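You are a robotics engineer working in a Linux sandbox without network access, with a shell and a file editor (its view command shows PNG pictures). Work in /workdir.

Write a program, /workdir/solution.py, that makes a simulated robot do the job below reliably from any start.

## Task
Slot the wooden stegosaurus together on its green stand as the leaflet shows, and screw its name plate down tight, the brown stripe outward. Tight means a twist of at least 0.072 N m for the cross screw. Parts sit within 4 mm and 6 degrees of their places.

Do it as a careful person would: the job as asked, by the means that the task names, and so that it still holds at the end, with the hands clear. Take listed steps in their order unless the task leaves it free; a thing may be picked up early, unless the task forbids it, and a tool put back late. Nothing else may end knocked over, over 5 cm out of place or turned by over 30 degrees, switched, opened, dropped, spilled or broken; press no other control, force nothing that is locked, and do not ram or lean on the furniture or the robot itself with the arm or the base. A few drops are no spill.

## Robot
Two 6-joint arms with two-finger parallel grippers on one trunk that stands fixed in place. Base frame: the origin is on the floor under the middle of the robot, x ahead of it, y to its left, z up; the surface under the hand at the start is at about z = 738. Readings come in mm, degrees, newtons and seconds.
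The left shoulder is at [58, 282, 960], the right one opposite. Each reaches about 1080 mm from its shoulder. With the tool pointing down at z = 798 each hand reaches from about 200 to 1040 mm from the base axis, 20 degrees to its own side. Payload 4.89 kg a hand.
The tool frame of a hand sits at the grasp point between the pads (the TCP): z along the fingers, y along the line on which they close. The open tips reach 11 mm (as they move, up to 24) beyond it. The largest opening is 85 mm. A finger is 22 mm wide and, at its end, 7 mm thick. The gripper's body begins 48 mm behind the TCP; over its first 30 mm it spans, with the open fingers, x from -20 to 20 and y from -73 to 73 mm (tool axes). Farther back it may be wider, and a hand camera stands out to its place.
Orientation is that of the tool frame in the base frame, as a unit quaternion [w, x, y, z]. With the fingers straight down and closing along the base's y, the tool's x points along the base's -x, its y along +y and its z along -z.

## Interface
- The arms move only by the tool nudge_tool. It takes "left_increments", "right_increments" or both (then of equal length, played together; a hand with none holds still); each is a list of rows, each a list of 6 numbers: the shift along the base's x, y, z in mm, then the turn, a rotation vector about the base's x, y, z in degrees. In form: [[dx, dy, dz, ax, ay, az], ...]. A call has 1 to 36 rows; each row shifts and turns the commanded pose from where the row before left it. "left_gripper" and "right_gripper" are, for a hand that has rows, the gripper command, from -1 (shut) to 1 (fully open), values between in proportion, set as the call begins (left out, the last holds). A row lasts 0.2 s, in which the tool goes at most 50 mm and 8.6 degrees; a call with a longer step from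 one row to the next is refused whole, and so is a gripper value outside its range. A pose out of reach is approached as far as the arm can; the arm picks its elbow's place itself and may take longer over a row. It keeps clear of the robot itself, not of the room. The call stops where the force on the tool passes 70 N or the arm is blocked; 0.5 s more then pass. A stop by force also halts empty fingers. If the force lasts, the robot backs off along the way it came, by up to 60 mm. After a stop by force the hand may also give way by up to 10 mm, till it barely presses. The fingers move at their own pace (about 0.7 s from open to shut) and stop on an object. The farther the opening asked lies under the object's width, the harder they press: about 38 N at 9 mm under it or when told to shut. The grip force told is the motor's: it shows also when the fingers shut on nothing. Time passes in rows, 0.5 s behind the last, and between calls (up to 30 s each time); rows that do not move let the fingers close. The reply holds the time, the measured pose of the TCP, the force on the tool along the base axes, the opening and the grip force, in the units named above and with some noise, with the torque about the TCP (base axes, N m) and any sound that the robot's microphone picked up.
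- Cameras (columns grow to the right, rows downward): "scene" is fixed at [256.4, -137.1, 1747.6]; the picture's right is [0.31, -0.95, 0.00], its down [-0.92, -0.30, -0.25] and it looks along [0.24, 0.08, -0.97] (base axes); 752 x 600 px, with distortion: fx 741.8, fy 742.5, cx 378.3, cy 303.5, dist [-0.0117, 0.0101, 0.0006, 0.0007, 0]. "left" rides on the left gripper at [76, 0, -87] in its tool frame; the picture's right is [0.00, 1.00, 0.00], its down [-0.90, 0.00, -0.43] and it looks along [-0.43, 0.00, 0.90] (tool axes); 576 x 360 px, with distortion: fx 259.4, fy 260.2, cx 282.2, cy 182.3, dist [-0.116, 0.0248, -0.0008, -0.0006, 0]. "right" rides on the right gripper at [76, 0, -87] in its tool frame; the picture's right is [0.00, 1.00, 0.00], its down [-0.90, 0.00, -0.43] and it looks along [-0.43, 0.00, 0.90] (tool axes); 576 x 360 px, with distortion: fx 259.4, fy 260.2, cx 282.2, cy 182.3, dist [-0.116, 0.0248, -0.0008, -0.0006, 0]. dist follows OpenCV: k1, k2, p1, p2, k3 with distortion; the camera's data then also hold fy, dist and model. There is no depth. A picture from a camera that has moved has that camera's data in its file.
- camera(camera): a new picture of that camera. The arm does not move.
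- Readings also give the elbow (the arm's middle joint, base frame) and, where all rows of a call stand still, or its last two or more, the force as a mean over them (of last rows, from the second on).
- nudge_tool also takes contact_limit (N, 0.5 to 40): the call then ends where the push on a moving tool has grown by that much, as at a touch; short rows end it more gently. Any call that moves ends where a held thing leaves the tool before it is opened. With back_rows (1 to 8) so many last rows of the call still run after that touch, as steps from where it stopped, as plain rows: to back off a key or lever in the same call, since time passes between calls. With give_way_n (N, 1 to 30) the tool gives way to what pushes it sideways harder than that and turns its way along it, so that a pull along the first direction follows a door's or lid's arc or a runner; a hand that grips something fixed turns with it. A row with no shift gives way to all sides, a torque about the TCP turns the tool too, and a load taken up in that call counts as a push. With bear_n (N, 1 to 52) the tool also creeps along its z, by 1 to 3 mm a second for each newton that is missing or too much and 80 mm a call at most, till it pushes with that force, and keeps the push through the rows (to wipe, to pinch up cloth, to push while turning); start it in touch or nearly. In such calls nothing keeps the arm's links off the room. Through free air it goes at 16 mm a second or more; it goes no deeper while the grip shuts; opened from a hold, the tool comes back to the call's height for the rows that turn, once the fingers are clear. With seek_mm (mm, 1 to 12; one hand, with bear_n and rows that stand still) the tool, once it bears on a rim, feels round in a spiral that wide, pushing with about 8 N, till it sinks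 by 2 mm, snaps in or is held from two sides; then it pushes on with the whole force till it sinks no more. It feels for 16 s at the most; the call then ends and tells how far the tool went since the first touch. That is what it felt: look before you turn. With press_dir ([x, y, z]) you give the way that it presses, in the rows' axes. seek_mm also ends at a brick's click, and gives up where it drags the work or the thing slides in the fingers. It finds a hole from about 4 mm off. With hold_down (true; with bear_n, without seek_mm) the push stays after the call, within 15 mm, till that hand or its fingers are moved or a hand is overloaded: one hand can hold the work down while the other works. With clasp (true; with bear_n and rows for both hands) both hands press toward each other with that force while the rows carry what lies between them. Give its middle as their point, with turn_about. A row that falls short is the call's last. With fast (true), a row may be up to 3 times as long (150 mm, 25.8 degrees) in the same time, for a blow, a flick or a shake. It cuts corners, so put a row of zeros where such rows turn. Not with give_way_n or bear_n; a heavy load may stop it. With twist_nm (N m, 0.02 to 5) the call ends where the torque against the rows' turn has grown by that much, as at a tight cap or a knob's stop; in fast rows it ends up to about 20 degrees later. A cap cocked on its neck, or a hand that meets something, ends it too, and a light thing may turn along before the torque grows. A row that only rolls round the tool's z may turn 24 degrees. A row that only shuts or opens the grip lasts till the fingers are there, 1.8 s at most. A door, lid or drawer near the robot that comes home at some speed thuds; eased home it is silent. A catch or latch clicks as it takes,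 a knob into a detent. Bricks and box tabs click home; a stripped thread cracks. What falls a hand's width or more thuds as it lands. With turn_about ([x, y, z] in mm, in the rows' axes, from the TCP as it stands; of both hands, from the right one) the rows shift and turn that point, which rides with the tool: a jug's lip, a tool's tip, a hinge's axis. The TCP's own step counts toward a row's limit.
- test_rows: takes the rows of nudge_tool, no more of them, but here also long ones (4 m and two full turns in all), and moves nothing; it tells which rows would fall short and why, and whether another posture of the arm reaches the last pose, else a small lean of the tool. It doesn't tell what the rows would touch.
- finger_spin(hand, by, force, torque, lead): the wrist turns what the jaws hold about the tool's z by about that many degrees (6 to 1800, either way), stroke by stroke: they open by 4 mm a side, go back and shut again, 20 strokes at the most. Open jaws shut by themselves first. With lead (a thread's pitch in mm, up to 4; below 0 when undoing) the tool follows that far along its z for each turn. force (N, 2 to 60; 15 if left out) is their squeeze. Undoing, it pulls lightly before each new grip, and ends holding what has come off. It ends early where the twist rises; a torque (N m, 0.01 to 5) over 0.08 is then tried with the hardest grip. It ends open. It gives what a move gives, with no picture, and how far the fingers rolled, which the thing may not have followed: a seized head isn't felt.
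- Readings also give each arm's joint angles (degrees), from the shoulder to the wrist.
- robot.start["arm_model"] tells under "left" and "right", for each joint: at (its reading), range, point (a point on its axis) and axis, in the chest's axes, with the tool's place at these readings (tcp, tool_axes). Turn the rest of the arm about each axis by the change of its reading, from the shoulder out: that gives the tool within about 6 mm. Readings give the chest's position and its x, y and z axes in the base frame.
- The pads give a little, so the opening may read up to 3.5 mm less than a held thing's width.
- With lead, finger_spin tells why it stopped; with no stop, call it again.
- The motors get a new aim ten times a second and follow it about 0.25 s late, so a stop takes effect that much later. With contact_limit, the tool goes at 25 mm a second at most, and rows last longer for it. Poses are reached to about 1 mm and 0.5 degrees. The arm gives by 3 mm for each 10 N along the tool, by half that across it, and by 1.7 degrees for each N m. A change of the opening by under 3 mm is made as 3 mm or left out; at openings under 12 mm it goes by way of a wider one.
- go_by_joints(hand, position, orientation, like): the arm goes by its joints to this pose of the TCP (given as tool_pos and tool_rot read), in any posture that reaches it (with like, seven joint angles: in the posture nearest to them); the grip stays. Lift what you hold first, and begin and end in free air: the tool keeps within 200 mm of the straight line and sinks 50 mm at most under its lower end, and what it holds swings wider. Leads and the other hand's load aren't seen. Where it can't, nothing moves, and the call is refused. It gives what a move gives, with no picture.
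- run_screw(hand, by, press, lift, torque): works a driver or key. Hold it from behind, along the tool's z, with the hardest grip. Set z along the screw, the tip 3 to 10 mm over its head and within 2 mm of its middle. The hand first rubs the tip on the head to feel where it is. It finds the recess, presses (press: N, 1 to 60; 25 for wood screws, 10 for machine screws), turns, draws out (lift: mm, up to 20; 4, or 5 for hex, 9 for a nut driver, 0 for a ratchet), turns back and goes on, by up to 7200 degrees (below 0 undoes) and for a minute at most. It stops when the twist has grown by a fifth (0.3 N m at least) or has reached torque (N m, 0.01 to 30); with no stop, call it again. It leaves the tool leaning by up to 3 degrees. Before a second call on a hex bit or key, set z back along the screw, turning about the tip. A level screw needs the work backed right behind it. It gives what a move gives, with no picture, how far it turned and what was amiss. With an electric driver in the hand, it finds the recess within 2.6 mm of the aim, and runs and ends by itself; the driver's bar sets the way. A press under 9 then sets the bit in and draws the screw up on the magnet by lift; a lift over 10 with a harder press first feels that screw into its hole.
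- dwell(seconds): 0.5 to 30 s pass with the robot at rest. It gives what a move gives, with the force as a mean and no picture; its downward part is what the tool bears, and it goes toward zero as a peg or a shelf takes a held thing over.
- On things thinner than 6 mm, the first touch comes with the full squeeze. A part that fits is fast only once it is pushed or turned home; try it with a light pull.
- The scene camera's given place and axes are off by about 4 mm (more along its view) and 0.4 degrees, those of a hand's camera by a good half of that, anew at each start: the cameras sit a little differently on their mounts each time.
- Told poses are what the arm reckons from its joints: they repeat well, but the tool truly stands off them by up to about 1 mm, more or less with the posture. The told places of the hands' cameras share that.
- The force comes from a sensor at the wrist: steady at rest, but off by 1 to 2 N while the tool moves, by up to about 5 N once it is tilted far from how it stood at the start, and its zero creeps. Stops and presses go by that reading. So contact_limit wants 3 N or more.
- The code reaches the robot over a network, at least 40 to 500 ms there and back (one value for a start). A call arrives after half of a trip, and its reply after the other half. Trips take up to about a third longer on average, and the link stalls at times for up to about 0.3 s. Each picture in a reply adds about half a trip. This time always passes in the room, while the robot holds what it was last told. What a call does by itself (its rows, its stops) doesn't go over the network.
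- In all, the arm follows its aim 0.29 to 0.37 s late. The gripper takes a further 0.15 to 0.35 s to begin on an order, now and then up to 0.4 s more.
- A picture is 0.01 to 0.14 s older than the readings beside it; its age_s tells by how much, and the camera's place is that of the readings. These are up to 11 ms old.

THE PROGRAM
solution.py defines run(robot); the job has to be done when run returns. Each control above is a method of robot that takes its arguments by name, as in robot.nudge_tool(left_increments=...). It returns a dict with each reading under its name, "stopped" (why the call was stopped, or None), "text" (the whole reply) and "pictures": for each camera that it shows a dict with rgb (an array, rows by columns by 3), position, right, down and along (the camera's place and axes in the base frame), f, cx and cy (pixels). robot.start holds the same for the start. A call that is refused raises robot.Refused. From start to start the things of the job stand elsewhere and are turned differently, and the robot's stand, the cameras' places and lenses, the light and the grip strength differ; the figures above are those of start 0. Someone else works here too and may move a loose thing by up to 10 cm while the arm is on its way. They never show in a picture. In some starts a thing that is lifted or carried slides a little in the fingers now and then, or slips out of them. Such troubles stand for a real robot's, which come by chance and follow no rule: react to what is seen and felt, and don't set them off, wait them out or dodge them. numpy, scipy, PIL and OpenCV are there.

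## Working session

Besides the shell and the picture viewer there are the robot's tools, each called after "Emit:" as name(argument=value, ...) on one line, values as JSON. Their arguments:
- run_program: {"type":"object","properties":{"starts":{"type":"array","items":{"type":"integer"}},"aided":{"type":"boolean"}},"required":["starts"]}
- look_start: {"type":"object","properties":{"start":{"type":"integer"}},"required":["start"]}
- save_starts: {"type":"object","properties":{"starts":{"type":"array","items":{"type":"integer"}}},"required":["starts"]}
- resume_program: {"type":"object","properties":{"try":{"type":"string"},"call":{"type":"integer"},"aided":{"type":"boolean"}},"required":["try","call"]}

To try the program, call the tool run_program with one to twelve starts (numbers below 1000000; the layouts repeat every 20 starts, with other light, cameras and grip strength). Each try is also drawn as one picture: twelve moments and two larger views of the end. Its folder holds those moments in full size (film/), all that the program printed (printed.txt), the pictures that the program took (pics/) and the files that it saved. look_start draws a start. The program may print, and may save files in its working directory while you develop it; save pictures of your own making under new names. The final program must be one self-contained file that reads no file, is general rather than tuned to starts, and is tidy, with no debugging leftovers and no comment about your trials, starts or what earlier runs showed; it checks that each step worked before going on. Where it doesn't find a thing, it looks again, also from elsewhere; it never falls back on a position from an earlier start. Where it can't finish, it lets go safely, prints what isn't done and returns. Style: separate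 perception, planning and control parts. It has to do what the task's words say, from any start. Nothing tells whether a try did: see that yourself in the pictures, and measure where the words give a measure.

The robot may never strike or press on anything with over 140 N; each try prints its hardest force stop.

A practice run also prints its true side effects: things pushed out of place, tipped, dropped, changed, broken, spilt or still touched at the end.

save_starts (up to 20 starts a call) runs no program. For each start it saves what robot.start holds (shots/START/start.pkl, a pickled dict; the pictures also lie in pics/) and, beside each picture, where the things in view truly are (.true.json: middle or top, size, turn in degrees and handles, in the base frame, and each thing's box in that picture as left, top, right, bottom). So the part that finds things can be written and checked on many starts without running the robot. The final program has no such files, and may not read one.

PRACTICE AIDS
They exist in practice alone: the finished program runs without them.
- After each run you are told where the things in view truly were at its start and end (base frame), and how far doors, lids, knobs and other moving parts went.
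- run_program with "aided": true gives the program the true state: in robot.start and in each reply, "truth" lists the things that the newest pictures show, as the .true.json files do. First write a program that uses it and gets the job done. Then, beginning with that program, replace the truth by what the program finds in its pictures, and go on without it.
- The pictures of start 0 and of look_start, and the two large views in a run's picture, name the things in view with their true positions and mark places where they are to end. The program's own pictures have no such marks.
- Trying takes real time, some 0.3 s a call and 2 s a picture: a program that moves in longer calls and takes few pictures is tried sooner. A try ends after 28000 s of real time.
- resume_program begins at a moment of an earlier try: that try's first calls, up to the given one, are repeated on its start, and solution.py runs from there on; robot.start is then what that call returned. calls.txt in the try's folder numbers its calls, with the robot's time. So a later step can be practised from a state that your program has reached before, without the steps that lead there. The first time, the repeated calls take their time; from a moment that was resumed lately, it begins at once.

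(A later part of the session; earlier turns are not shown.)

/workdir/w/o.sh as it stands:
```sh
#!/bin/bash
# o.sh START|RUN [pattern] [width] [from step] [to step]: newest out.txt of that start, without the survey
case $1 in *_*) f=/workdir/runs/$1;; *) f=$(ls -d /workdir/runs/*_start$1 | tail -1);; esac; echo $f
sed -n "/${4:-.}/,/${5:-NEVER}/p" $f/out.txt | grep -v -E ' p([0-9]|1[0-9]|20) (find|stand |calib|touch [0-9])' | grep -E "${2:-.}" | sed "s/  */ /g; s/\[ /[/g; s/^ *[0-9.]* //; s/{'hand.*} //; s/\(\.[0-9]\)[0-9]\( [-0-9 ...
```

```bash
cd /workdir/w && sed -n '135,292p' src/35_search.py; echo; for r in 047 048; do for d in ../runs/${r}_*; do grep -h -B1 "driven" $d/out.txt | grep -A1 "twist has" | grep -v '^--' | awk '{ if ($0 ~ /run_screw/) {match($0,/turned: [0-9.]+/); printf "%s ", substr($0,RSTART+8,RLENGTH-8)} else {printf "z=%s; ", $7} }'; echo; done; done
```

```text
def best_pictures(body, pictures, others, count):
    """The pictures that show the most of the body, and largest."""
    cloud = body.cloud[::max(1, len(body.shape.cloud) // 60)]
    others = [other for other in others if other is not body]
    worth = np.array([picture.shows(cloud, others).mean() / norm(picture.eye - body.middle) for picture in pictures])
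    return [pictures[i] for i in np.argsort(-worth)[:count] if worth[i] > 0]


def prominence(screw, pictures, others):
    """About 2 where a lying screw stands out from its surround as rough and grey; well below 1 at other things."""
    def blurred(plan, width):
        return cv2.GaussianBlur(plan, (0, 0), 2 * width)

    x, y = np.meshgrid(*[np.arange(-24, 24, 0.5)] * 2)
    points = apply(shift(*screw.middle) @ turn(z=bearing(screw.pose[:3, 2])), np.dstack([x, y, 0 * x]))
    inside, ring = (np.abs(x) < 8) & (np.abs(y) < np.where(x > 3, 4.5, 2.5)), np.abs(np.hypot(x / 16, y / 13) - 1.15) < 0.15
    ratios = []
    for picture in pictures:
        open_ring = picture.shows(points[ring], others)
        if open_ring.mean() > 0.3 and picture.shows(points[inside], others).mean() > 0.7:
            rgb = sample(picture.rgb, picture.project(points))
            grey, coloured = np.log(rgb.mean(2) + 20), np.ptp(blurred(rgb, 1), axis=2) / (rgb.max(2) + 15)
            dy, dx = np.gradient(blurred(grey, 0.7))
            xx, yy, xy = blurred(dx * dx, 2), blurred(dy * dy, 2), blurred(dx * dy, 2)
            corners = np.sqrt(np.maximum(2 * (xx + yy) - np.hypot(2 * (xx - yy), 4 * xy), 0))
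            detail = blurred(np.abs(blurred(grey, 0.7) - blurred(grey, 2.5)), 1)
            rough = np.prod([plan[inside].mean() / (np.percentile(plan[ring][open_ring], 70) + 0.02) for plan in (corners, detail)])
            ratios.append(np.sqrt(rough) * ramp(coloured[inside].mean() - 0.7 * np.percentile(coloured[ring][open_ring], 30), 0.16, 0.08))
    return float(np.median(ratios)) / 1.5 if ratios else 0.0


def evidence(body, pictures, others):
    """From 0 to about 0.7: how well the pictures bear out the body's edges and its colour."""
    shape, score = body.shape, agreement(body, pictures, others)
    if shape is SHAPES["screw"] and body.pose[2, 2] < 0.3:
        return score * min(2.0, prominence(body, pictures, [other for other in others if other is not body]))
    if not shape.colour or not score or (body.name == "name plate" and stripe_contrast(body, pictures, others) > 2 * STRIPED):
        return score
    skin = shape.faces if shape.tinted.all() else shape.points[shape.tinted]
    points, within = (apply(body.pose, p) for p in (skin, np.clip(skin, shape.box.low + 1.5, shape.box.high - 1.5)))
    tints = [sample(p.tint(shape.colour), p.project(within)[None])[0, p.shows(points, {body, *others})] for p in pictures]
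    return score * float(ramp(np.concatenate(tints + [[0]]).mean(), 0.08, 0.4))


def likeliest(name, guesses, pictures, others, spread=(3, 3, 0.5, 0, 0, 4), rounds=1):
    """The body that is fitted from the guess that the pictures bear out best, and how well they do."""
    best, most = None, 0.0
    for pose in guesses:
        body = Body(name, shape_of(name), pose)
        views = best_pictures(body, pictures, others, 5)
        level = inverse(pose) @ shift(*body.middle)
        for _ in range(rounds):
            Fit([body], views, [Freedom([body], spread, level)], others).search().refine()
        score = evidence(body, views, others)
        if score > most and is_possible(body, others):
            best, most = body, score
    return best, most


def is_possible(body, others):
    """Whether the body has room of its own and, if it is the leaflet, faces the robot from beyond the rest."""
    if body.name == "leaflet":
        return body.pose[0, 1] > 0.5 and all(apply(inverse(body.pose), other.middle)[1] < 0 for other in others)
    return not any(overlap(body, other) for other in others)


def overlap(body, other):
    """Whether most of the body lies inside the other one."""
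    if norm(body.middle - other.middle) > other.shape.radius:
        return False
    points = apply(inverse(other.pose), body.cloud)
    inside = np.min([block.distance(points) for block in other.shape.blocks], axis=0) < 1.5
    return inside.mean() > (0.5 if body.shape.colour == other.shape.colour else 0.8)


def distinct(shape, poses):
    """The poses without those at which the shape fills much the same space as at an earlier one."""
    kept = []
    for pose in poses:
        cloud = apply(pose, shape.cloud[::7])
        if all(cdist(cloud, apply(other, shape.cloud)).min(1).max() > 7 for other in kept):
            kept.append(pose)
    return kept


def stripe_contrast(plate, pictures, others):
    """How much darker the plate is where its stripe should be than along its other long edge."""
    lines = [apply(plate.pose, [(x, y, PLATE_HEIGHT) for x in range(-44, 45, 4)]) for y in (-STRIPE_Y, STRIPE_Y)]
    ratios = [[0.0]]
    for picture in pictures:
        stripe, plain = (sample(picture.rgb, picture.project(line)[None])[0, :, 1] + 1 for line in lines)
        ratios.append(np.log(plain / stripe)[picture.shows(lines[0], others) & picture.shows(lines[1], others)])
    return float(np.median(np.concatenate(ratios)))


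def is_filled(name, plate, pictures):
    """Whether the pictures show the plate's hole for this screw, and not as a dark dot in a bright ring."""
    along = SEATS[name].pose[0, 3]
    lines = [apply(plate.pose, [(x, y, PLATE_HEIGHT) for x, y in circle(diameter, along)]) for diameter in (8.6, 2.4)]
    contrasts = []
    for picture in (picture for picture in pictures if picture.shows(lines[0]).all()):
        ring, core = (sample(picture.rgb, picture.project(line)[None])[0, :, 0] + 5 for line in lines)
        contrasts.append(np.log(np.percentile(ring, 15) / core.mean()))
    return bool(contrasts) and np.median(contrasts) < 0.4


def right_way_round(plate, pictures, others):
    """The plate's pose with its stripe where the pictures show it; with none in sight it lies face down."""
    flip = shift(z=PLATE_HEIGHT) @ turn(x=180)
    plate = Body(plate.name, plate.shape, plate.pose if plate.pose[2, 2] > 0 else plate.pose @ flip)
    contrast = stripe_contrast(plate, best_pictures(plate, pictures, others, 4), others)
    if abs(contrast) < STRIPED:
        return plate.pose @ flip
    return plate.pose if contrast > 0 else plate.pose @ turn(z=180)


def green_patches(pictures, level):
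    """The middles of the green patches that may be the stand, the likeliest first."""
    patches = []
    for picture in pictures:
        for outline in cv2.findContours(np.uint8(picture.tint("green") > 0.5), cv2.RETR_EXTERNAL, cv2.CHAIN_APPROX_NONE)[0]:
            plan = picture.on_level(outline[:, 0], level)
            share = cv2.contourArea(np.float32(plan[:, :2])) / (STAND_LENGTH * STAND_WIDTH)
            if len(outline) > 40 and 0.15 < share < 1.5 and 200 < plan[:, 0].mean() < 1100:
                patches.append((abs(share - 1), plan.mean(0)))
    return [middle for _, middle in sorted(patches, key=lambda patch: patch[0])]


def weighted_median(values, weights):
    order = np.argsort(values, axis=0)
    running = np.cumsum(np.take_along_axis(weights, order, 0), axis=0)
    middle = np.take_along_axis(order, np.argmax(running >= running[-1] / 2, axis=0)[None], 0)
    return np.take_along_axis(values, middle, 0)[0]


def table_marks(pictures, points, bodies):
    """For a grid of points on the table: how rough, how unlike its surround, how coloured and how often seen each is."""
    layers, views = [], []
    for picture in pictures:
        rgb = cv2.GaussianBlur(picture.rgb, (0, 0), 0.6)
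        grey = rgb.mean(2)
        window = 2 * int(np.clip(16 * picture.focal[0] / (picture.eye[2] - points[0, 0, 2]), 8, 40)) + 1
        ground = np.float32(cv2.medianBlur(np.uint8(np.clip(grey, 0, 255)), window))
        rough = np.sqrt(np.maximum(cv2.cornerMinEigenVal(np.log(grey + 20), window // 8 * 2 + 1), 0)) * window
        unlike = np.abs(grey - ground) / (ground + 1) * (ground > 35)
        coloured = np.ptp(cv2.GaussianBlur(rgb, (0, 0), 1), axis=2) / (rgb.max(2) + 15)
        view = picture.open_view.copy()
        for body in bodies:
            for block in body.shape.blocks:
                picture.blank(view, apply(body.pose, block.skin(8)))
        pixels = picture.project(points)
        layers.append(sample(np.dstack([rough, unlike, coloured]), pixels))
        views.append(sample(cv2.erode(view, np.ones((7, 7), np.uint8)), pixels) > 0.99)
    weights = [np.float32(view / norm(points - picture.eye) ** 3) for view, picture in zip(views, pictures)]
    rows = [weighted_median(np.array(values), np.dstack([shares] * 3)) for values, shares in zip(zip(*layers), zip(*weights))]
    return [*cv2.split(np.array(rows)), np.float32(sum(views))]



119.0 z=-5.17; 34.0 z=-4.42; 
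559.0 z=-5.20; 31.0 z=-5.14; 

705.0 z=-5.01; 536.0 z=-5.33; 
2.0 z=-4.23; 192.0 z=-4.82; 
758.0 z=-4.23; 814.0 z=-5.19; 
530.0 z=-4.49; 133.0 z=-5.32; 
772.0 z=-5.70; 60.0 z=-8.14; 
89.0 z=-5.76; 3.0 z=-5.62; 
48.0 z=-4.26; 729.0 z=-4.56; 
445.0 z=-5.99; 127.0 z=-7.30; 
833.0 z=-4.74; 574.0 z=-5.25; 
```

```bash
cd /workdir/w && ./o.sh 62 "" 190 "DROP name" "c332 p136 TROUBLE" | cut -c1-170 | head -50; echo; ./o.sh 64 "" 190 "c56 p20 STEP" "c191 p56 TROUBLE" | cut -c1-170 | head -60
```

```text
/workdir/runs/051_start62
c69 p21 DROP name plate [391.8 -175.2 795.0 | 0.3 -0.1 -90.1] [-4.1 -77.6 44.8 | 0.3 -0.1 -3.8]
c71 p21 TROUBLE the name plate isn't where it was
c72 p21 STEP fit name plate
c94 p31 TRUTH ame plate [394 -177 736] y-90 t0 rel[-2. -76. -14.]
c94 p31 tumbled name plate 0.3 0.32 [732.1 216.0 734.8 | -175.5 0.7 176.2]
c94 p31 tumbled name plate 0.3 0.32 [500.8 227.1 734.8 | 173.3 0.1 -2.6]
c94 p31 tumbled name plate 0.3 0.32 [826.5 212.4 730.1 | 3.3 -1.0 178.1]
c94 p31 find name plate 0.32 [826.6 211.2 731.1 | 3.3 -1.2 178.4]
c101 p34 TRUTH ame plate [394 -177 736] y-90 t0 rel[-2. -76. -14.]
c101 p34 find name plate 0.22 [789.7 212.1 731.5 | 3.1 -0.4 177.6]
c124 p44 TRUTH ame plate [394 -177 736] y-90 t0 rel[-2. -76. -14.]
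c124 p44 tumbled name plate 0.2 0.25 [182.4 252.6 751.8 | 11.2 9.9 -92.7]
c124 p44 find name plate 0.25 [183.7 253.3 750.2 | 1.8 4.5 -91.8]
c130 p47 TRUTH ame plate [394 -177 736] y-90 t0 rel[-2. -76. -14.]
c130 p47 find name plate 0.21 [258.2 202.6 751.5 | 1.0 -1.8 87.9]
c152 p57 TRUTH ame plate [394 -177 736] y-90 t0 rel[-2. -76. -14.]
c152 p57 tumbled name plate 0.3 0.33 [820.5 208.9 736.8 | 170.9 0.2 -2.7]
c152 p57 tumbled name plate 0.3 0.33 [784.3 210.5 733.1 | 6.4 -1.6 178.3]
c152 p57 find name plate 0.33 [784.4 210.2 733.4 | 6.0 -1.8 178.5]
c159 p60 TRUTH ame plate [394 -177 736] y-90 t0 rel[-2. -76. -14.]
c159 p60 find name plate 0.23 [898.1 206.9 730.0 | 5.9 0.2 176.9]
c159 p60 TROUBLE the name plate wasn't found
c159 p60 STEP fit name plate
c182 p70 TRUTH ame plate [394 -177 736] y-90 t0 rel[-2. -76. -14.]
c182 p70 tumbled name plate 0.2 0.28 [777.6 212.6 735.6 | -175.8 -0.0 177.1]
c182 p70 tumbled name plate 0.2 0.28 [726.0 212.3 737.6 | 175.5 -0.7 -3.9]
c182 p70 tumbled name plate 0.2 0.28 [844.5 209.5 731.5 | 3.3 -0.3 177.4]
c182 p70 find name plate 0.28 [844.4 208.3 732.5 | 3.5 -0.4 178.1]
c189 p73 TRUTH ame plate [394 -177 736] y-90 t0 rel[-2. -76. -14.]
c189 p73 tumbled name plate 0.2 0.23 [798.7 211.4 735.7 | -175.2 0.1 176.8]
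c189 p73 tumbled name plate 0.2 0.23 [756.3 212.8 732.0 | -3.5 0.8 -1.6]
c189 p73 tumbled name plate 0.2 0.23 [734.1 214.5 731.5 | -3.5 -0.1 -3.2]
c189 p73 find name plate 0.23 [768.6 212.5 732.1 | 3.2 -0.7 178.1]
c211 p83 TRUTH ame plate [394 -177 736] y-90 t0 rel[-2. -76. -14.]
c211 p83 tumbled name plate 0.2 0.24 [635.3 221.4 733.6 | -172.8 -0.5 177.5]
c211 p83 tumbled name plate 0.2 0.24 [600.6 221.5 735.3 | -174.5 -0.1 177.0]
c211 p83 tumbled name plate 0.2 0.24 [544.7 224.1 732.1 | 2.7 -0.4 177.4]
c211 p83 find name plate 0.24 [544.6 224.0 732.2 | 2.5 -0.6 177.6]
c233 p93 TRUTH ame plate [394 -177 736] y-90 t0 rel[-2. -76. -14.]
c233 p93 tumbled name plate 0.2 0.32 [519.9 226.9 743.4 | -43.0 1.4 -1.0]
c233 p93 tumbled name plate 0.3 0.32 [783.6 211.1 736.1 | 171.5 -0.1 -3.1]
c233 p93 tumbled name plate 0.3 0.32 [542.1 222.8 733.0 | 4.9 -0.1 177.3]
c233 p93 find name plate 0.32 [541.8 222.4 733.5 | 4.8 -0.7 177.9]
c239 p96 TRUTH ame plate [394 -177 736] y-90 t0 rel[-2. -76. -14.]
c239 p96 tumbled name plate 0.2 0.27 [723.4 202.5 747.7 | 9.6 0.2 177.0]
c239 p96 find name plate 0.27 [723.7 202.5 747.9 | 8.3 -0.1 177.3]
c239 p96 any hold left [31.6 -3.3 -20.2 | -11.2 -41.9 4.8]
c242 p97 hover name plate 0.09 [723.6 203.1 751.8 | -171.6 -0.1 177.0] [0.0 -0.0 0.0 | -0.0 0.0 0.2]
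c242 p97 TRUTH ame plate [394 -177 736] y-90 t0 rel[-2. -76. -14.]

/workdir/runs/051_start64
c56 p20 STEP fit name plate
c56 p20 plan name plate right [0.0 0.0 24.0 | 180.0 0.0 0.0] 0.00
c59 p21 hover name plate 0.54 [492.7 59.3 750.2 | -0.0 -0.0 -109.3] [0.1 -0.1 -0.0 | -0.0 -0.0 0.0]
c59 p21 TRUTH ame plate [492 60 752] y-109 t0 rel[-47. -133. 6.]
c65 p21 grasp name plate 22.0 22 [0.5 0.4 -0.1]
c68 p21 > nudge_tool {} ['stopped in row 4 (right hand): the held thing left the tool; the commanded pose is now the measured one']
c68 p21 TROUBLE the name plate isn't where it was
c70 p21 STEP fit name plate
c92 p31 tumbled name plate 0.2 0.43 [822.8 325.3 732.7 | -174.6 -0.1 171.0]
c92 p31 tumbled name plate 0.2 0.43 [814.2 327.3 727.5 | -5.1 -0.1 -9.2]
c92 p31 tumbled name plate 0.2 0.43 [913.4 310.8 728.2 | -5.9 -0.2 -9.2]
c92 p31 tumbled name plate 0.2 0.43 [849.5 321.4 727.9 | -4.8 -0.5 -9.6]
c92 p31 tumbled name plate 0.2 0.43 [593.0 362.6 732.8 | 173.4 0.3 -8.9]
c92 p31 tumbled name plate 0.4 0.43 [588.1 -11.5 746.3 | -5.0 -0.3 78.6]
c92 p31 find name plate 0.43 [587.8 -11.6 746.1 | 0.0 0.0 78.5]
c98 p34 tumbled name plate 0.2 0.25 [585.7 -24.2 745.8 | 3.3 0.0 78.7]
c98 p34 find name plate 0.25 [585.7 -24.2 745.8 | 0.0 0.0 78.7]
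c98 p34 any hold left [0.0 0.0 -20.0 | 0.0 0.0 0.0]
c102 p35 hover name plate 0.39 [585.1 -24.0 749.9 | -180.0 -0.0 78.6] [0.0 -0.6 -0.1 | 0.0 0.0 0.0]
c105 p35 low -1.21
c108 p35 grasp name plate 22.0 22 [-0.2 -0.5 0.7]
c111 p35 DROP name plate [545.2 -100.5 781.8 | 179.7 0.1 50.8] [97.1 -45.9 35.7 | 179.7 0.1 153.8]
c113 p35 TROUBLE the name plate isn't where it was
c115 p35 STEP fit name plate
c122 p38 TRUTH ame plate [546 -105 748] y-135 t160 rel[101. -43. 2.]
c122 p38 tumbled name plate 0.2 0.29 [549.5 -112.7 759.4 | 82.9 -16.9 44.5]
c122 p38 tumbled name plate 0.3 0.29 [547.1 -108.3 754.8 | -142.1 -18.0 44.9]
c122 p38 tumbled name plate 0.2 0.29 [557.2 -106.8 736.4 | -82.1 3.1 -131.2]
c122 p38 tumbled name plate 0.3 0.29 [551.1 -106.2 739.4 | 134.6 -16.6 44.6]
c122 p38 tumbled name plate 0.2 0.29 [545.7 -96.9 747.2 | 101.1 12.4 -133.3]
c122 p38 tumbled name plate 0.3 0.29 [546.8 -104.6 746.3 | -2.9 -17.2 44.8]
c122 p38 find name plate 0.29 [548.0 -104.1 744.8 | -2.6 -13.1 43.8]
c128 p41 TRUTH ame plate [546 -105 748] y-135 t160 rel[101. -43. 2.]
c128 p41 tumbled name plate 0.2 0.33 [545.5 -116.0 734.0 | 114.7 -16.6 44.6]
c128 p41 tumbled name plate 0.2 0.33 [546.2 -105.2 748.8 | -135.7 -17.1 45.1]
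c128 p41 tumbled name plate 0.4 0.33 [546.7 -106.1 750.3 | -164.5 -17.1 44.8]
c128 p41 tumbled name plate 0.4 0.49 [546.6 -106.0 750.3 | -165.2 -17.1 44.8]
c128 p41 find name plate 0.49 [546.7 -106.1 750.3 | -164.5 -17.1 44.8]
c128 p41 stopover right [17.1 0.0 -21.6 | 0.0 45.0 180.0] [693.3 149.4 750.3 | -164.5 -17.1 -90.1]
c131 p42 hover name plate 0.55 [546.0 -106.0 750.4 | -164.5 -17.1 44.8] [-0.3 -0.5 0.0 | 0.0 0.0 -0.0]
c131 p42 TRUTH ame plate [546 -105 748] y-135 t160 rel[101. -43. 2.]
c134 p42 grasp name plate 22.0 22 [-0.9 0.1 -0.3]
c148 p45 TRUTH ame plate [693 151 732] y94 t180 rel[-181. 42. -14.]
c148 p45 tumbled name plate 0.3 0.28 [732.5 342.3 725.3 | 5.7 3.9 167.6]
c148 p45 find name plate 0.28 [731.9 340.3 727.6 | 3.3 3.8 166.9]
c154 p48 TRUTH ame plate [693 151 732] y94 t180 rel[-181. 42. -14.]
c154 p48 tumbled name plate 0.4 0.44 [693.1 150.6 730.4 | -0.2 -0.5 94.0]
c154 p48 find name plate 0.44 [693.1 150.7 730.7 | -0.3 -0.4 94.0]
c154 p48 TROUBLE no hand can take the name plate there
c155 p48 STEP fit name plate
c155 p48 any hold left [0.0 0.0 -20.0 | 0.0 0.0 180.0]
c158 p49 hover name plate 0.66 [693.3 150.9 734.6 | 179.6 -0.2 94.0] [0.2 0.2 0.1 | 0.0 -0.1 -0.0]
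c158 p49 TRUTH ame plate [693 151 732] y94 t180 rel[-181. 42. -14.]
c161 p49 low -0.82
c164 p49 grasp name plate 22.0 22 [0.2 -0.4 0.4]
c167 p49 > nudge_tool {} ['stopped in row 8 (left hand): the held thing left the tool; the commanded pose is now the measured one']
c167 p49 TROUBLE the name plate isn't where it was
c169 p49 STEP fit name plate
c175 p52 TRUTH ame plate [667 102 742] y44 t168 rel[-128. 28. -4.]
```

```bash
cd /workdir/w && cat src/47_plan.py
```

```text
class Grip:
    """A way to hold a part: the tool's pose in the part's frame.

    A low one has the tips just short of what bears the part; in a rough one the part turns as it likes.
    """

    def __init__(self, tool, width, cost=0.0, low=False, rough=False):
        self.tool, self.width, self.cost, self.low, self.rough = tool, width, cost, low, rough
        self.opening = float(round(width + (5 if width == SCREW_HEAD else 13)))
        self.tried_by = []

    def holds_at(self, width):
        return width > 1.5 and (width < self.width + 9 if self.rough else abs(width - self.width) < 4)


def pinches(spot, approach, closing, width, cost=0.0, rolls=(0,), beyond=8.0, low=False):
    """Grips whose tips reach so far beyond a spot, rolled about it, with the camera on either side."""
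    closing, grips = np.array(closing, float), []
    for roll, side in itertools.product(sorted({*rolls, *np.negative(rolls)}), (1, -1)):
        way = turn(*closing * roll)[:3, :3] @ approach
        tool = frame(spot + way * (beyond - finger_reach(width)), way, side * closing)
        grips.append(Grip(tool, width, cost + abs(roll) / 15, low))
    return grips


def rim_pinches(shape, normal):
    """Grips on a flat part from its sides and from below, for when it has fallen and leans on something."""
    grips = []
    for angle in range(70, 300, 20):
        way = turn(*normal * angle)[:3, :3] @ -UP
        depths = shape.points @ way
        grips += pinches(shape.points[depths < depths.min() + 3].mean(0), way, normal, BOARD, 3, beyond=14)
    return grips


@functools.cache
def grips_of(name):
    x, y, _ = np.eye(3)
    shape, rolls, grips = shape_of(name), (0, 12, 24, 36, 46), []
    top = shape.box.high[2]
    if name == "backbone":
        for along in (14, -16, 46, -46, 80):
            spot = (along, 0, np.interp(along, list(BACK_LINE), list(BACK_LINE.values())) - 15)
            grips += pinches(spot, -UP, y, BOARD, abs(along - 14) / 25, rolls)
        for side in (y, -y):
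            grips += pinches((14, 0, 56.6), side, UP, 45.5, 2, (0, 18), beyond=1.8, low=True)
        grips += rim_pinches(shape, y)
    elif name in RACKED:
        if name == "tail spikes":
            spots = [(0, 0, 31), (0, 16, 33), (0, -16, 33), (0, 19, 38), (0, -19, 38)]
        else:
            spots = [(0, 0, top - depth) for depth in ((14,) if name.endswith("legs") else (13, 10, 7))]
        for spot in spots:
            grips += pinches(spot, -UP, x, BOARD, norm(np.subtract(spot, spots[0])) / 6, rolls)
        width = 2 * shape.points[shape.points[:, 2] < 9, 1].max()
        for side in (x, -x):
            grips += pinches((0, 0, 4), side, y, width, 2, (0, 18, 34), beyond=1.8, low=True)
        grips += rim_pinches(shape, x)
    elif name == "head":
        for way in (-UP, UP, x, -x):
            grips += pinches((4, 0, 13), way, y, 22, 0, rolls[:4])
        for way in (-UP, y, -y):
            grips += pinches((0, 0, 8), way, x, 46, 3, rolls[:3], beyond=4)
    elif name == "name plate":
        for way, along in itertools.product((-UP, UP), (0, 30, -30)):
            grips += pinches((along, 0, PLATE_HEIGHT / 2), way, y, 22, abs(along) / 10, beyond=2.2, low=True)
            grips += pinches((along, 0, PLATE_HEIGHT / 2) - 6.5 * way, way, y, 22, 3 + abs(along) / 10, (45,), beyond=0)
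    elif name == "screwdriver":
        for closing in (x, y):
            grips += pinches((0, 0, 70), -UP, closing, 33)
            for way in (np.cross(closing, UP), np.cross(UP, closing)):
                grips += pinches((0, 0, 44), way, closing, 26.5, 3, beyond=7)
    else:
        lying = inverse(lying_screw([0, 0, 0], 0))
        for yaw in (0, 180):
            grips.append(Grip(lying @ pointing_down([11.5, 0, finger_reach(SHANK) - 2.5], yaw), SHANK, yaw / 120, low=True))
        slants = ((0, 0, 2.5), (6, 0, 2.5), (-6, 0, 2.5), (-5, 22, 0.3), (5, -22, 0.3), (-9.2, 42, 2), (9.2, -42, 2))
        for yaw, (offset, roll, beyond) in itertools.product(range(0, 360, 30), slants):
            tool = pointing_down([-3, 0, 0], yaw, roll) @ shift(offset, 0, beyond - finger_reach(12))
            grips.append(Grip(lying @ tool, 12.0, 2 + abs(heading(yaw)[1]) + abs(offset) / 6 + abs(roll) / 20, True, True))
        for grip in pinches((0, 0, SHANK_LENGTH - 3.5), UP, y, SHANK, rolls=(46,), beyond=0):
            grips.append(Grip(grip.tool @ shift(-FINGER_WIDTH / 2 * np.sign(grip.tool[2, 0])), SHANK, grip.cost))
        grips += pinches((0, 0, SHANK_LENGTH), -UP, y, SCREW_HEAD, beyond=0.9)
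    return sorted(grips, key=lambda grip: grip.cost)


def limb_pinch(skin, tips):
    """For finger tips at a pose on a part's skin: the pose between the sides of the limb there, its width and its unevenness."""
    x, y, z = apply(inverse(tips), skin).T
    lane = np.sort(np.r_[0, y[(np.abs(x) < FINGER_WIDTH / 2 + 3) & (z < 1.5)]])
    first, last = next(run[[0, -1]] for run in np.split(lane, np.flatnonzero(np.diff(lane) > 22) + 1) if run[-1] >= 0)
    limb = np.c_[x, y, z][(first <= y) & (y <= last) & (np.abs(x) < FINGER_WIDTH / 2 - 1) & (z < -1.5)]
    if len(limb) < 4:
        return tips, 0.0, np.inf
    one, other = (limb[np.abs(limb[:, 1] - side) < 0.8].mean(0) for side in (limb[:, 1].min(), limb[:, 1].max()))
    width = other[1] - one[1]
    return tips @ shift(y=(one[1] + other[1]) / 2), width, last - first - width + 10 * norm((other - one)[::2]) / (width + 10)


def rough_grips(part):
    """Grips from above on any limb of a part as it lies; those on even limbs near its middle cost least."""
    skin, grips = apply(part.pose, np.vstack([part.shape.points, part.shape.faces])), []
    skin = skin[np.argsort(skin[:, 2])]
    spots = skin[np.unique(np.round(skin / max(12, part.shape.radius / 8)), axis=0, return_index=True)[1]]
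    for spot, yaw, lean in itertools.product(spots, range(0, 180, 15), (0, 22, -22, 42, -42)):
        tips = pointing_down(spot + 0.7 * UP, yaw, lean)
        tips, width, unevenness = limb_pinch(skin, tips @ shift(FINGER_WIDTH / 2 * np.sign(round(tips[2, 0], 2))))
        if unevenness < 4 and 3 < width < 66:
            tool, lever = tips @ shift(z=-finger_reach(width)), abs((skin.mean(0) - tips[:3, 3]) @ heading(yaw))
            grip = Grip(inverse(part.pose) @ tool, width, 3 + unevenness + lever / 20 + abs(lean) / 15, True, True)
            if all(block.distance(apply(inverse(tool), skin)).min() > 1 for block in hand_blocks(grip.opening)):
                grips += [grip, Grip(grip.tool @ turn(z=180), width, grip.cost, True, True)]
    return grips


@dataclasses.dataclass
class Seat:
    """Where a part belongs: on which body, and at what pose on it, which it may take with any of the turns.

    The part meets its fit depth above that pose, and has to come straight down from rise above it, past its mates.
    Once there it has some play along and about its axes, at the height of its joint.
    """

    base: str
    pose: np.ndarray
    depth: float
    rise: float
    play: tuple
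    joint: float = 0.0
    turns: tuple = (0, 180)
    mates: tuple = ()

    @property
    def bite(self):
        """The height from which the part is fast in every direction: crossed notches are so only half way in."""
        return min(self.depth, NOTCH_DEPTH)

    def goals(self, world):
        return [world.bodies[self.base].pose @ self.pose @ turn(z=yaw) for yaw in self.turns]

    def nearest(self, world, part):
        goal = min(self.goals(world), key=lambda pose: gap(pose, part.pose)[1])
        return frame(goal[:3, 3], goal[:3, 2], part.pose[:3, 1]) if self.turns == ANY_WAY else goal

    def is_ready(self, world):
        base = world.bodies.get(self.base)
        return bool(base) and (base.name not in SEATS or base.root.name == "stand")

    def has_entered(self, world, part):
        miss = inverse(self.nearest(world, part)) @ part.pose
        x, y, z = apply(miss, self.joint * UP) - self.joint * UP
        return np.hypot(x, y) < 5 and -7 < z < self.depth + 1 and miss[2, 2] > 0.98 and miss[0, 0] > 0.98

    def has_caught(self, world, part):
        miss = (inverse(self.nearest(world, part)) @ part.pose)[:3, 3]
        return miss[2] < self.depth - 5 and norm(miss[:2]) < 15

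    def height(self, world, part):
        """How far the part stands above its place, at the worse of its joints."""
        joints = np.array([(x, 0, self.joint) for x in ((-SLOT_X, SLOT_X) if part.name == "backbone" else (0,))])
        return float((apply(inverse(self.nearest(world, part)) @ part.pose, joints) - joints)[:, 2].max())


def screw_seat(along):
    """A screw's seat is where it comes to its thread."""
    depth = SHANK_LENGTH - THREAD_DEPTH
    return Seat("stand", shift(along, HOLE_Y, PLATE_HEIGHT - depth), depth, 24, (0.4, 0.4, 2, 2, 2, 0), 3, ANY_WAY, ("name plate",))


def leg_seat(along):
    return Seat("stand", shift(along, SLOT_Y, -SLOT_DEPTH), SLOT_DEPTH, SLOT_DEPTH + 16, (0.3, 0.4, 0.6, 0.3, 1.5, 0.3), 6)


def rib_seat(name, along):
    points = SHAPES[name].points
    joint = points[np.abs(points[:, 1]) < 2, 2].min()
    pose = shift(along, 0, BACK_LINE[along] - NOTCH_DEPTH - joint)
    return Seat("backbone", pose, 2 * NOTCH_DEPTH, joint + 26, (1, 1, 1, 2, 2, 2.5), joint, mates=("backbone",))


ANY_WAY, TOW, TAIL_START = tuple(range(0, 360, 45)), 40.0, 7.5
SEATS = {
    "name plate": Seat("stand", shift(0, HOLE_Y), 0, 45, (1, 1, 0.2, 0, 0, 1), turns=(0,)),
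    "screw 1": screw_seat(-HOLE_X),
    "screw 2": screw_seat(HOLE_X),
    "screwdriver": Seat("fittings stand", shift(DRIVER_X, 0, DRIVER_FLOOR), 32, 48, (1, 1, 1, 2, 2, 10), 15, ANY_WAY),
    "short legs": leg_seat(-SLOT_X),
    "tall legs": leg_seat(SLOT_X),
    "backbone": Seat("stand", shift(0, SLOT_Y, 32.4), 2 * NOTCH_DEPTH, 40, (1.6, 0.4, 0.7, 1.5, 0.4, 0.3), 36, (0,),
                     ("short legs", "tall legs")),
    "red rib": rib_seat("red rib", -32),
    "orange rib": rib_seat("orange rib", 0),
    "yellow rib": rib_seat("yellow rib", 32),
    "blue rib": rib_seat("blue rib", 96),
    "tail spikes": rib_seat("tail spikes", 130),
    "head": Seat("backbone", shift(NECK_X - SOCKET_X, 0, NECK_TOP - SOCKET_DEPTH), SOCKET_DEPTH, SOCKET_DEPTH + 16,
                 (1, 1, 1, 2, 2, 2), 6, (0,), ("backbone",)),
}

# What is held down while a part is forced, if not the stand. A push on the overhanging ones levers the backbone up.
OVERHANGING = {"blue rib": ("orange rib", "red rib"), "tail spikes": ("orange rib", "red rib"), "head": ("orange rib", "yellow rib")}
ANCHORS = {**dict.fromkeys(("red rib", "orange rib", "yellow rib"), ("backbone", "stand")), **OVERHANGING}


def rightful_pose(world, name):
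    """Where a part belongs on the stand, with none of the joints' play taken up."""
    if name not in SEATS:
        return world.bodies[name].pose
    seat = SEATS[name]
    return rightful_pose(world, seat.base) @ inverse(world.bodies[seat.base].pose) @ seat.nearest(world, world.bodies[name])


def poised(tool, height):
    """The pose that much higher from which the open fingers come down to this one without drifting toward either pad."""
    way = UP - tool[2, 1] * tool[:3, 1]
    return shift(*height * way / way[2]) @ tool


def access_cost(room, grip, pose, rise):
    """What it costs to have the open hand at a grip on a part at this pose, and to go up from there."""
    tool = pose @ grip.tool
    if tool[2, 2] > (-0.9 if grip.low and grip.width == SHANK else -0.66):
        return np.inf
    corners = apply(tool, [(side * FINGER_WIDTH / 2, 0, finger_reach(grip.width)) for side in (1, -1)])
    if corners[:, 2].min() < room.world.table - 1.5:
        return np.inf
    least = np.inf
    for height in (2, rise / 3, rise):
        least = min(least, room.clearance(poised(tool, height), grip.opening, loaded=False))
        if least < 0.8:
            return np.inf
    joints = room.hand.chain.solve(poised(tool, rise))
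    strain = ramp(joints[2], 70, 0) + ramp(abs(joints[5]), 140, 170) + 3 * ramp(-room.hand.outward * tool[1, 3], 220, 450)
    return 0.4 * max(0.0, 6 - least) + abs(joints[5]) / 200 + strain


class Stage:
    """One hand's share in carrying a part: with this grip, it takes the part to that pose."""

    def __init__(self, hand, grip, pose):
        self.hand, self.grip, self.pose = hand, grip, pose


class Carry:
    """Plans how a part gets from where it is to one of some goals: in one hand, or from hand to hand."""

    LIFT, STAND_OFF = 40.0, 40.0

    def __init__(self, world, part, goals, rise):
        self.world, self.part, self.goals, self.rise = world, part, goals, rise
        self.rooms = {hand: Room(world, hand, without=[part], alone=True) for hand in world.hands}
        self.options = [(hand, grip) for grip in grips_of(part.name) for hand in world.hands]
        held = [(hand, Grip(inverse(hand.hold), hand.width)) for hand in world.hands if hand.load is part]
        self.firsts = held or self.options
        self.taking, self.putting = functools.cache(self._taking), functools.cache(self._putting)

    def _taking(self, hand, grip):
        if hand.load is self.part:
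            return 0.0
        doubt = 0.5 * grip.tried_by.count(hand) ** 2 + 0.2 * sum(other.tried_by.count(hand) for other in grips_of(self.part.name)) ** 2
        return access_cost(self.rooms[hand], grip, self.part.pose, self.LIFT) + doubt

    def _putting(self, hand, grip):
        short = TAIL_START * (self.part.name == "tail spikes")
        costs = [access_cost(self.rooms[hand], grip, raised(goal, short), self.rise) for goal in self.goals]
        goal = self.goals[int(np.argmin(costs))]
        crosses = hand.outward * (goal[1, 3] - self.world.bodies["stand"].pose[1, 3]) < 0
        return min(costs) + 4 * (crosses and self.part.name in OVERHANGING), goal

    def plan(self):
        return self.direct() or self.passed_on()

    def direct(self):
        best, least = None, np.inf
        for hand, grip in self.firsts:
            if grip.cost < least and grip.cost + self.taking(hand, grip) < least:
                cost, goal = self.putting(hand, grip)
                cost += grip.cost + self.taking(hand, grip)
                best, least = ([Stage(hand, grip, goal)], cost) if cost < least else (best, least)
        return best

    def any_hold(self):
        """The hand and the grip with which the part is best taken, whatever comes after; or None."""
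        best, least = None, np.inf
        for grip in sorted(grips_of(self.part.name) + rough_grips(self.part), key=lambda grip: grip.cost):
            for hand in self.world.hands:
                if grip.cost < least and grip.cost + self.taking(hand, grip) < least:
                    best, least = (hand, grip), grip.cost + self.taking(hand, grip)
        return best

    def passed_on(self):
        takers = [(hand, grip) for hand, grip in self.firsts if not grip.rough and self.taking(hand, grip) < np.inf]
        pairs = [(a[1].cost + b[1].cost + self.taking(*a) + self.putting(*b)[0], *a, *b)
                 for a in takers for b in self.options if a[0] is not b[0] and self.putting(*b)[0] < np.inf]
        for _, giver, first, taker, second in sorted(pairs, key=lambda pair: pair[0])[:60]:
            meeting = self._meeting(giver, first, taker, second) if self._fit_together(first, second) else None
            if meeting is not None:
                return [Stage(giver, first, meeting), Stage(taker, second, self.putting(taker, second)[1])]
        return None

    @staticmethod
    def _fit_together(first, second):
        """Whether both hands can be on the part at once."""
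        if not 60 < angle_between(first.tool[:3, 2], second.tool[:3, 2]) < 140:
            return False
        skin = np.vstack([block.skin(5) for block in hand_blocks(first.opening)])
        points = apply(inverse(second.tool) @ first.tool, skin)
        return all(block.distance(points).min() > 1.1 for block in hand_blocks(second.opening))

    def _meeting(self, giver, first, taker, second):
        """A pose of the part, low over the table if it may be, at which both hands lean in to it from their sides."""
        a, b = first.tool[:3, 2], second.tool[:3, 2]
        in_part = frame((first.tool[:3, 3] + second.tool[:3, 3]) / 2, a + b, giver.outward * (b - a))
        x, y, _ = self.world.bodies["stand"].middle
        for back, height, share, pitch in itertools.product((0, 100, 220), (130, 190, 260), (0.7, 0), (0, 25)):
            pose = pointing_down([max(x - back, 430), share * y, self.world.table + height], 0, pitch) @ inverse(in_part)
            tools = {giver: pose @ first.tool, taker: pose @ second.tool}
            if all(self.rooms[hand].clearance(tools[hand] @ shift(z=-off), grip.opening, loaded=False) > Room.MARGIN + 6
                   for hand, grip in ((giver, first), (taker, second)) for off in (0, self.STAND_OFF)):
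                links = [np.vstack(hand.limbs(hand.chain.solve(tool))) for hand, tool in tools.items()]
                cloud = apply(pose, self.part.shape.cloud[::5])
                free = min(cdist(cloud, self.rooms[giver].balls[:, :3]).min(), cloud[:, 2].min() - self.world.table)
                if cdist(*links).min() > 2 * Hand.LINK_RADIUS + 40 and free > 35:
                    return pose
        return None


def free_spots(world, part, room_needed):
    """Places on the table, amid the things that are known on it, with that much room round them; the handiest first."""
    others = [body for body in world.besides(part) if body.name != "leaflet"]
    hull = cv2.convexHull(np.float32(np.vstack([body.cloud for body in others])[:, :2]))
    clouds = np.vstack([body.cloud for body in world.besides(part)])
    spots = apply(world.bench, [(x, y, 0) for x in range(-300, 301, 20) for y in range(-400, 401, 20)])
    spots = spots[[cv2.pointPolygonTest(hull, (float(x), float(y)), True) > 10 for x, y, _ in spots]]
    room = cdist(spots[:, :2], clouds[:, :2]).min(1)
    costs = norm(spots[:, :2] - (520, 0)) - 3 * np.minimum(room, room_needed + 40)
    chosen = []
    for i in np.argsort(costs):
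        if room[i] > room_needed and all(norm(spots[i] - other) > 60 for other in chosen):
            chosen.append(spots[i])
    return chosen


def stopover(world, part, goals, rise):
    """The stage that sets a part down, as it lies but for its yaw, where it can be taken on from; or None."""
    lying = shift(*-part.middle[:2], -part.cloud[:, 2].min()) @ part.pose
    poses = (shift(*spot) @ turn(z=yaw) @ lying for spot in free_spots(world, part, part.shape.radius + 15)[:5] for yaw in ANY_WAY)
    handy = (pose for pose in poses if Carry(world, Body(part.name, part.shape, pose), goals, rise).plan())
    goals_between = list(itertools.islice(handy, 14))
    plan = goals_between and Carry(world, part, goals_between, Carry.LIFT).direct()
    return plan[0] if plan else None


def towing(world, holder):
    """The stage that draws the backbone's rest a little nearer by one of its posts, or None."""
    x = np.eye(3)[0]
    grips = [grip for along, height in ((SLOT_X, 46), (-SLOT_X, 30)) for across in (14, -14)
             for grip in pinches((along, across, height), -UP, x, 12, rolls=(46,), beyond=3)]
    best, least = None, np.inf
    for hand in world.hands:
        room = Room(world, hand, without=[holder], alone=True)
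        goal = shift(*TOW * unit((hand.chain.points[0] - holder.middle) * (1, 1, 0))) @ holder.pose
        for grip in grips:
            cost = grip.cost + access_cost(room, grip, holder.pose, 10) + access_cost(room, grip, goal, 10)
            best, least = (Stage(hand, grip, goal), cost) if cost < least else (best, least)
    return best


def pressing_spots(world, part):
    """The places at which a part can be pushed down, on whatever is topmost there; the better ones first."""
    places = {"stand": [(0, -15), (0, 45), (0, HOLE_Y), *itertools.product((-62, 62), (-40,)), *itertools.product((-86, 86), (-15, 46))],
              "backbone": [(x, 0) for x in (0, -32, 32, 50, -50, 62, -62)], "head": [(SOCKET_X, 0)]}.get(part.name, [(0, 0)])
    cloud = apply(inverse(part.pose), np.vstack([body.cloud for body in world.group(part.root)]))
    return [apply(part.pose, (*place, cloud[norm(cloud[:, :2] - place) < 8, 2].max())) for place in places]


def finger_on(spot, pose):
    """The pose, shifted so that the lowest edge of the shut fingers is at the spot."""
    edge = np.r_[np.clip(-5 * pose[2, :2], -1, 1) * (10, 6), finger_reach(0)]
    return shift(*spot - apply(pose, edge)) @ pose


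def pressing_ways(room, part):
    """Straight ways of the shut hand, each from free air to just over a place at which it can push the part down."""
    if part.name == "tail spikes":
        between = [frame(apply(part.pose, (43 + finger_reach(0)) * UP), -UP, side * part.pose[:3, 0]) for side in (1, -1)]
        yield from ((raised(pose, 50), pose) for pose in between if room.is_free(raised(pose, 50), pose, 3))
    slants = [(0, 0), (12, 0), *itertools.product((24, 40, 54, 66), (0, 40, -40, 80, -80, 130, -130))]
    for spot, (lean, swing) in itertools.product(pressing_spots(room.world, part), slants):
        away = bearing(spot - room.world.other(room.hand).pose[:3, 3]) + swing
        tilt = turn(*lean * heading(away + 90))
        poses = [finger_on(spot + 10 * UP, tilt @ pointing_down(spot, away + yaw)) for yaw in range(0, 360, 90 if lean else 30)]
        for pose in sorted(poses, key=lambda pose: gap(pose, room.hand.pose)[1]):
            if room.clearance(pose) > 6:
                for entry in (raised(pose, 25), raised(pose @ shift(z=-60), 10), raised(pose @ shift(z=-130), 10)):
                    if room.clearance(entry) > Room.MARGIN + 4 and room.is_free(entry, pose, 6):
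                        yield entry, pose
```

```bash
cd /workdir/w && cat z.py | head -40; cat lib.py | head -50; python z.py 3 "62:21,22,23:394,-177,736:120" "64:21,22,23:588,-20,746:120" "64:31,32,33:588,-20,746:120"
```

```text
"""z.py "START:idx:name[:half]" ... : zooms round a logged body; plain and with overlay"""
from lib import *
import sys
def newest(s): return s if '_' in s else sorted(glob.glob('/workdir/runs/*_start'+s))[-1].split('/')[-1]
ims=[];Ls={}
for a in sys.argv[2:]:
    s,idx,n,*h=a.split(':');h=int(h[0]) if h else 36;k=360/(2*h);L=Ls.get(s) or Ls.setdefault(s,log(newest(s)))
    for i in eval('['+idx+']'):
        l=L[i];p=mkpic(l);T=shift(*eval(n)) if n[0].isdigit() else next(m['bodies'][n] for m in L[i:] if n in m['bodies']);nn='screw' if n[0].isdigit() else n;b=Body(nn,shape_of(nn),T);c=np.round(p.project(b.middle)).astype(int)
        im=np.pad(np.clip(p.rgb,0,255).astype(np.uint8),((400,400),(400,400),(0,0)))[c[1]-h+400:c[1]+h+400,c[0]-h+400:c[0]+h+400]
        im=cv2.resize(im,(360,360),interpolation=cv2.INTER_CUBIC)
        for t in traces_of([b],[p],[b],1):
            for x,y in np.round((t.pixels-c+h+.5)*k-.5).astype(int):
                if 0<=x<359 and 0<=y<359: im[y:y+1+(h<50),x:x+1+(h<50)]=(255,0,255)
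        cv2.putText(im,'%s:%d %s'%(s,i,l['h'][0]),(4,16),0,.55,(255,255,0),2);ims.append(im)
save('a',grid(ims,int(sys.argv[1])))
import glob as _g
from u import *
for _f in sorted(_g.glob('/workdir/w/src/*.py')): exec(compile(open(_f).read(),_f,'exec'))
np.set_printoptions(precision=2,suppress=True,linewidth=170)
def mkpic(l,corr=None):
    sc=[];corr=corr or l.get('corr')
    for h in('left','right'):
        T=tool(l,h);B=hand_blocks(float(np.clip(round(l['st'][h+'_width']),0,85)))
        if h==l['h']:B=B[:-3]
        sc+=[(b.moved(T),(.4 if i<2 else 2) if h==l['h'] else (.8 if i<2 else 2.5)) for i,b in enumerate(B)]
    p=Picture(l['pic'],corr[l['h']] if corr else np.eye(4),sc);p.h=l['h'];return p
NAMES={'dinosaur stand':'stand','short leg frame':'short legs','tall leg frame':'tall legs','tail spike piece':'tail spikes','dinosaur backbone':'backbone','dinosaur head':'head','stubby screwdriver':'screwdriver','stegosaurus leaflet':'leaflet','cross screw':'screw'}
def true_bodies(L):
    B={}
    for l in L:
        for t in l['truth'] or []:
            n=NAMES.get(t['name'],t['name']);y=t['yaw']
            if n=='slotted stand': n='long rack' if t['size'][1]>150 else 'short rack';y+=90
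            if n not in SHAPES: continue
            s=SHAPES[n];T=shift(*t['centre'])@turn(z=y)@shift(*-s.middle)
            if n=='screwdriver': T=shift(*-4*heading(y)-UP)@T@turn(z=15)
            if n=='screw':
                T=shift(*t['centre'])@turn(z=y);n='screw 1' if 'screw 1' not in B or gap(B['screw 1'].pose,T)[0]<5 else 'screw 2'
            B[n]=Body(n,s,T)
    return B
def note(*a): pass
S14=['014_start%d'%s for s in(21,23,24,28,29,31,33,35,37,38)]
def overlay(p,bodies,others=(),k=3,pad=12,maxw=760):
    tr=traces_of(bodies,[p],{*bodies,*others},3)
    if not tr: return np.zeros((10,10,3),np.uint8)
    px=np.vstack([t.pixels for t in tr]);lo=np.maximum(px.min(0)-pad,0).astype(int);hi=np.minimum(px.max(0)+pad,p.size).astype(int)
    k=min(k,maxw/max(hi-lo))
    im=cv2.resize(np.clip(p.rgb,0,255).astype(np.uint8)[lo[1]:hi[1],lo[0]:hi[0]],None,fx=k,fy=k,interpolation=cv2.INTER_CUBIC)
    for t in tr:
        o,m=t.nearest(1.)
        for q,oo,mm in zip(t.pixels,o,m):
            c=(0,255,0) if abs(oo)<.5 and mm>.25 else (255,255,0) if abs(oo)<1 and mm>.25 else (255,0,255)
            x,y=np.round((q-lo+.5)*k-.5).astype(int); im[max(y,0):y+2,max(x,0):x+2]=c
    return im
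def pp(T): return '[%.2f %.2f %.2f | %.2f %.2f %.2f]'%(*T[:3,3],*Rotation.from_matrix(T[:3,:3]).as_euler('xyz',degrees=True))
def face(l,name,ur,vr,res=.15,gain=1.,axis=0,T=None):
    """rectified view of a flat part's near face; axis = its thin axis"""
    p=mkpic(l);T=l['bodies'][name] if T is None else T
    A,B=np.meshgrid(np.arange(*ur,res),np.arange(vr[1],vr[0],-res));s=2.5*np.sign(apply(inverse(T),p.eye)[axis])
    P=np.dstack([A*0+s,A,B] if axis==0 else [A,A*0+s,B])
    im=np.clip(cv2.remap(p.rgb,np.float32(p.project(apply(T,P))),None,cv2.INTER_CUBIC)*gain,0,255).astype(np.uint8)
    S=shape_of(name).points
    for q in S[np.abs(S[:,axis]-s)<.01]: cv2.circle(im,(int((q[1-axis]-ur[0])/res),int((vr[1]-q[2])/res)),1,(255,0,255),-1)
    return im
def world_at(r,i,L=None):
```

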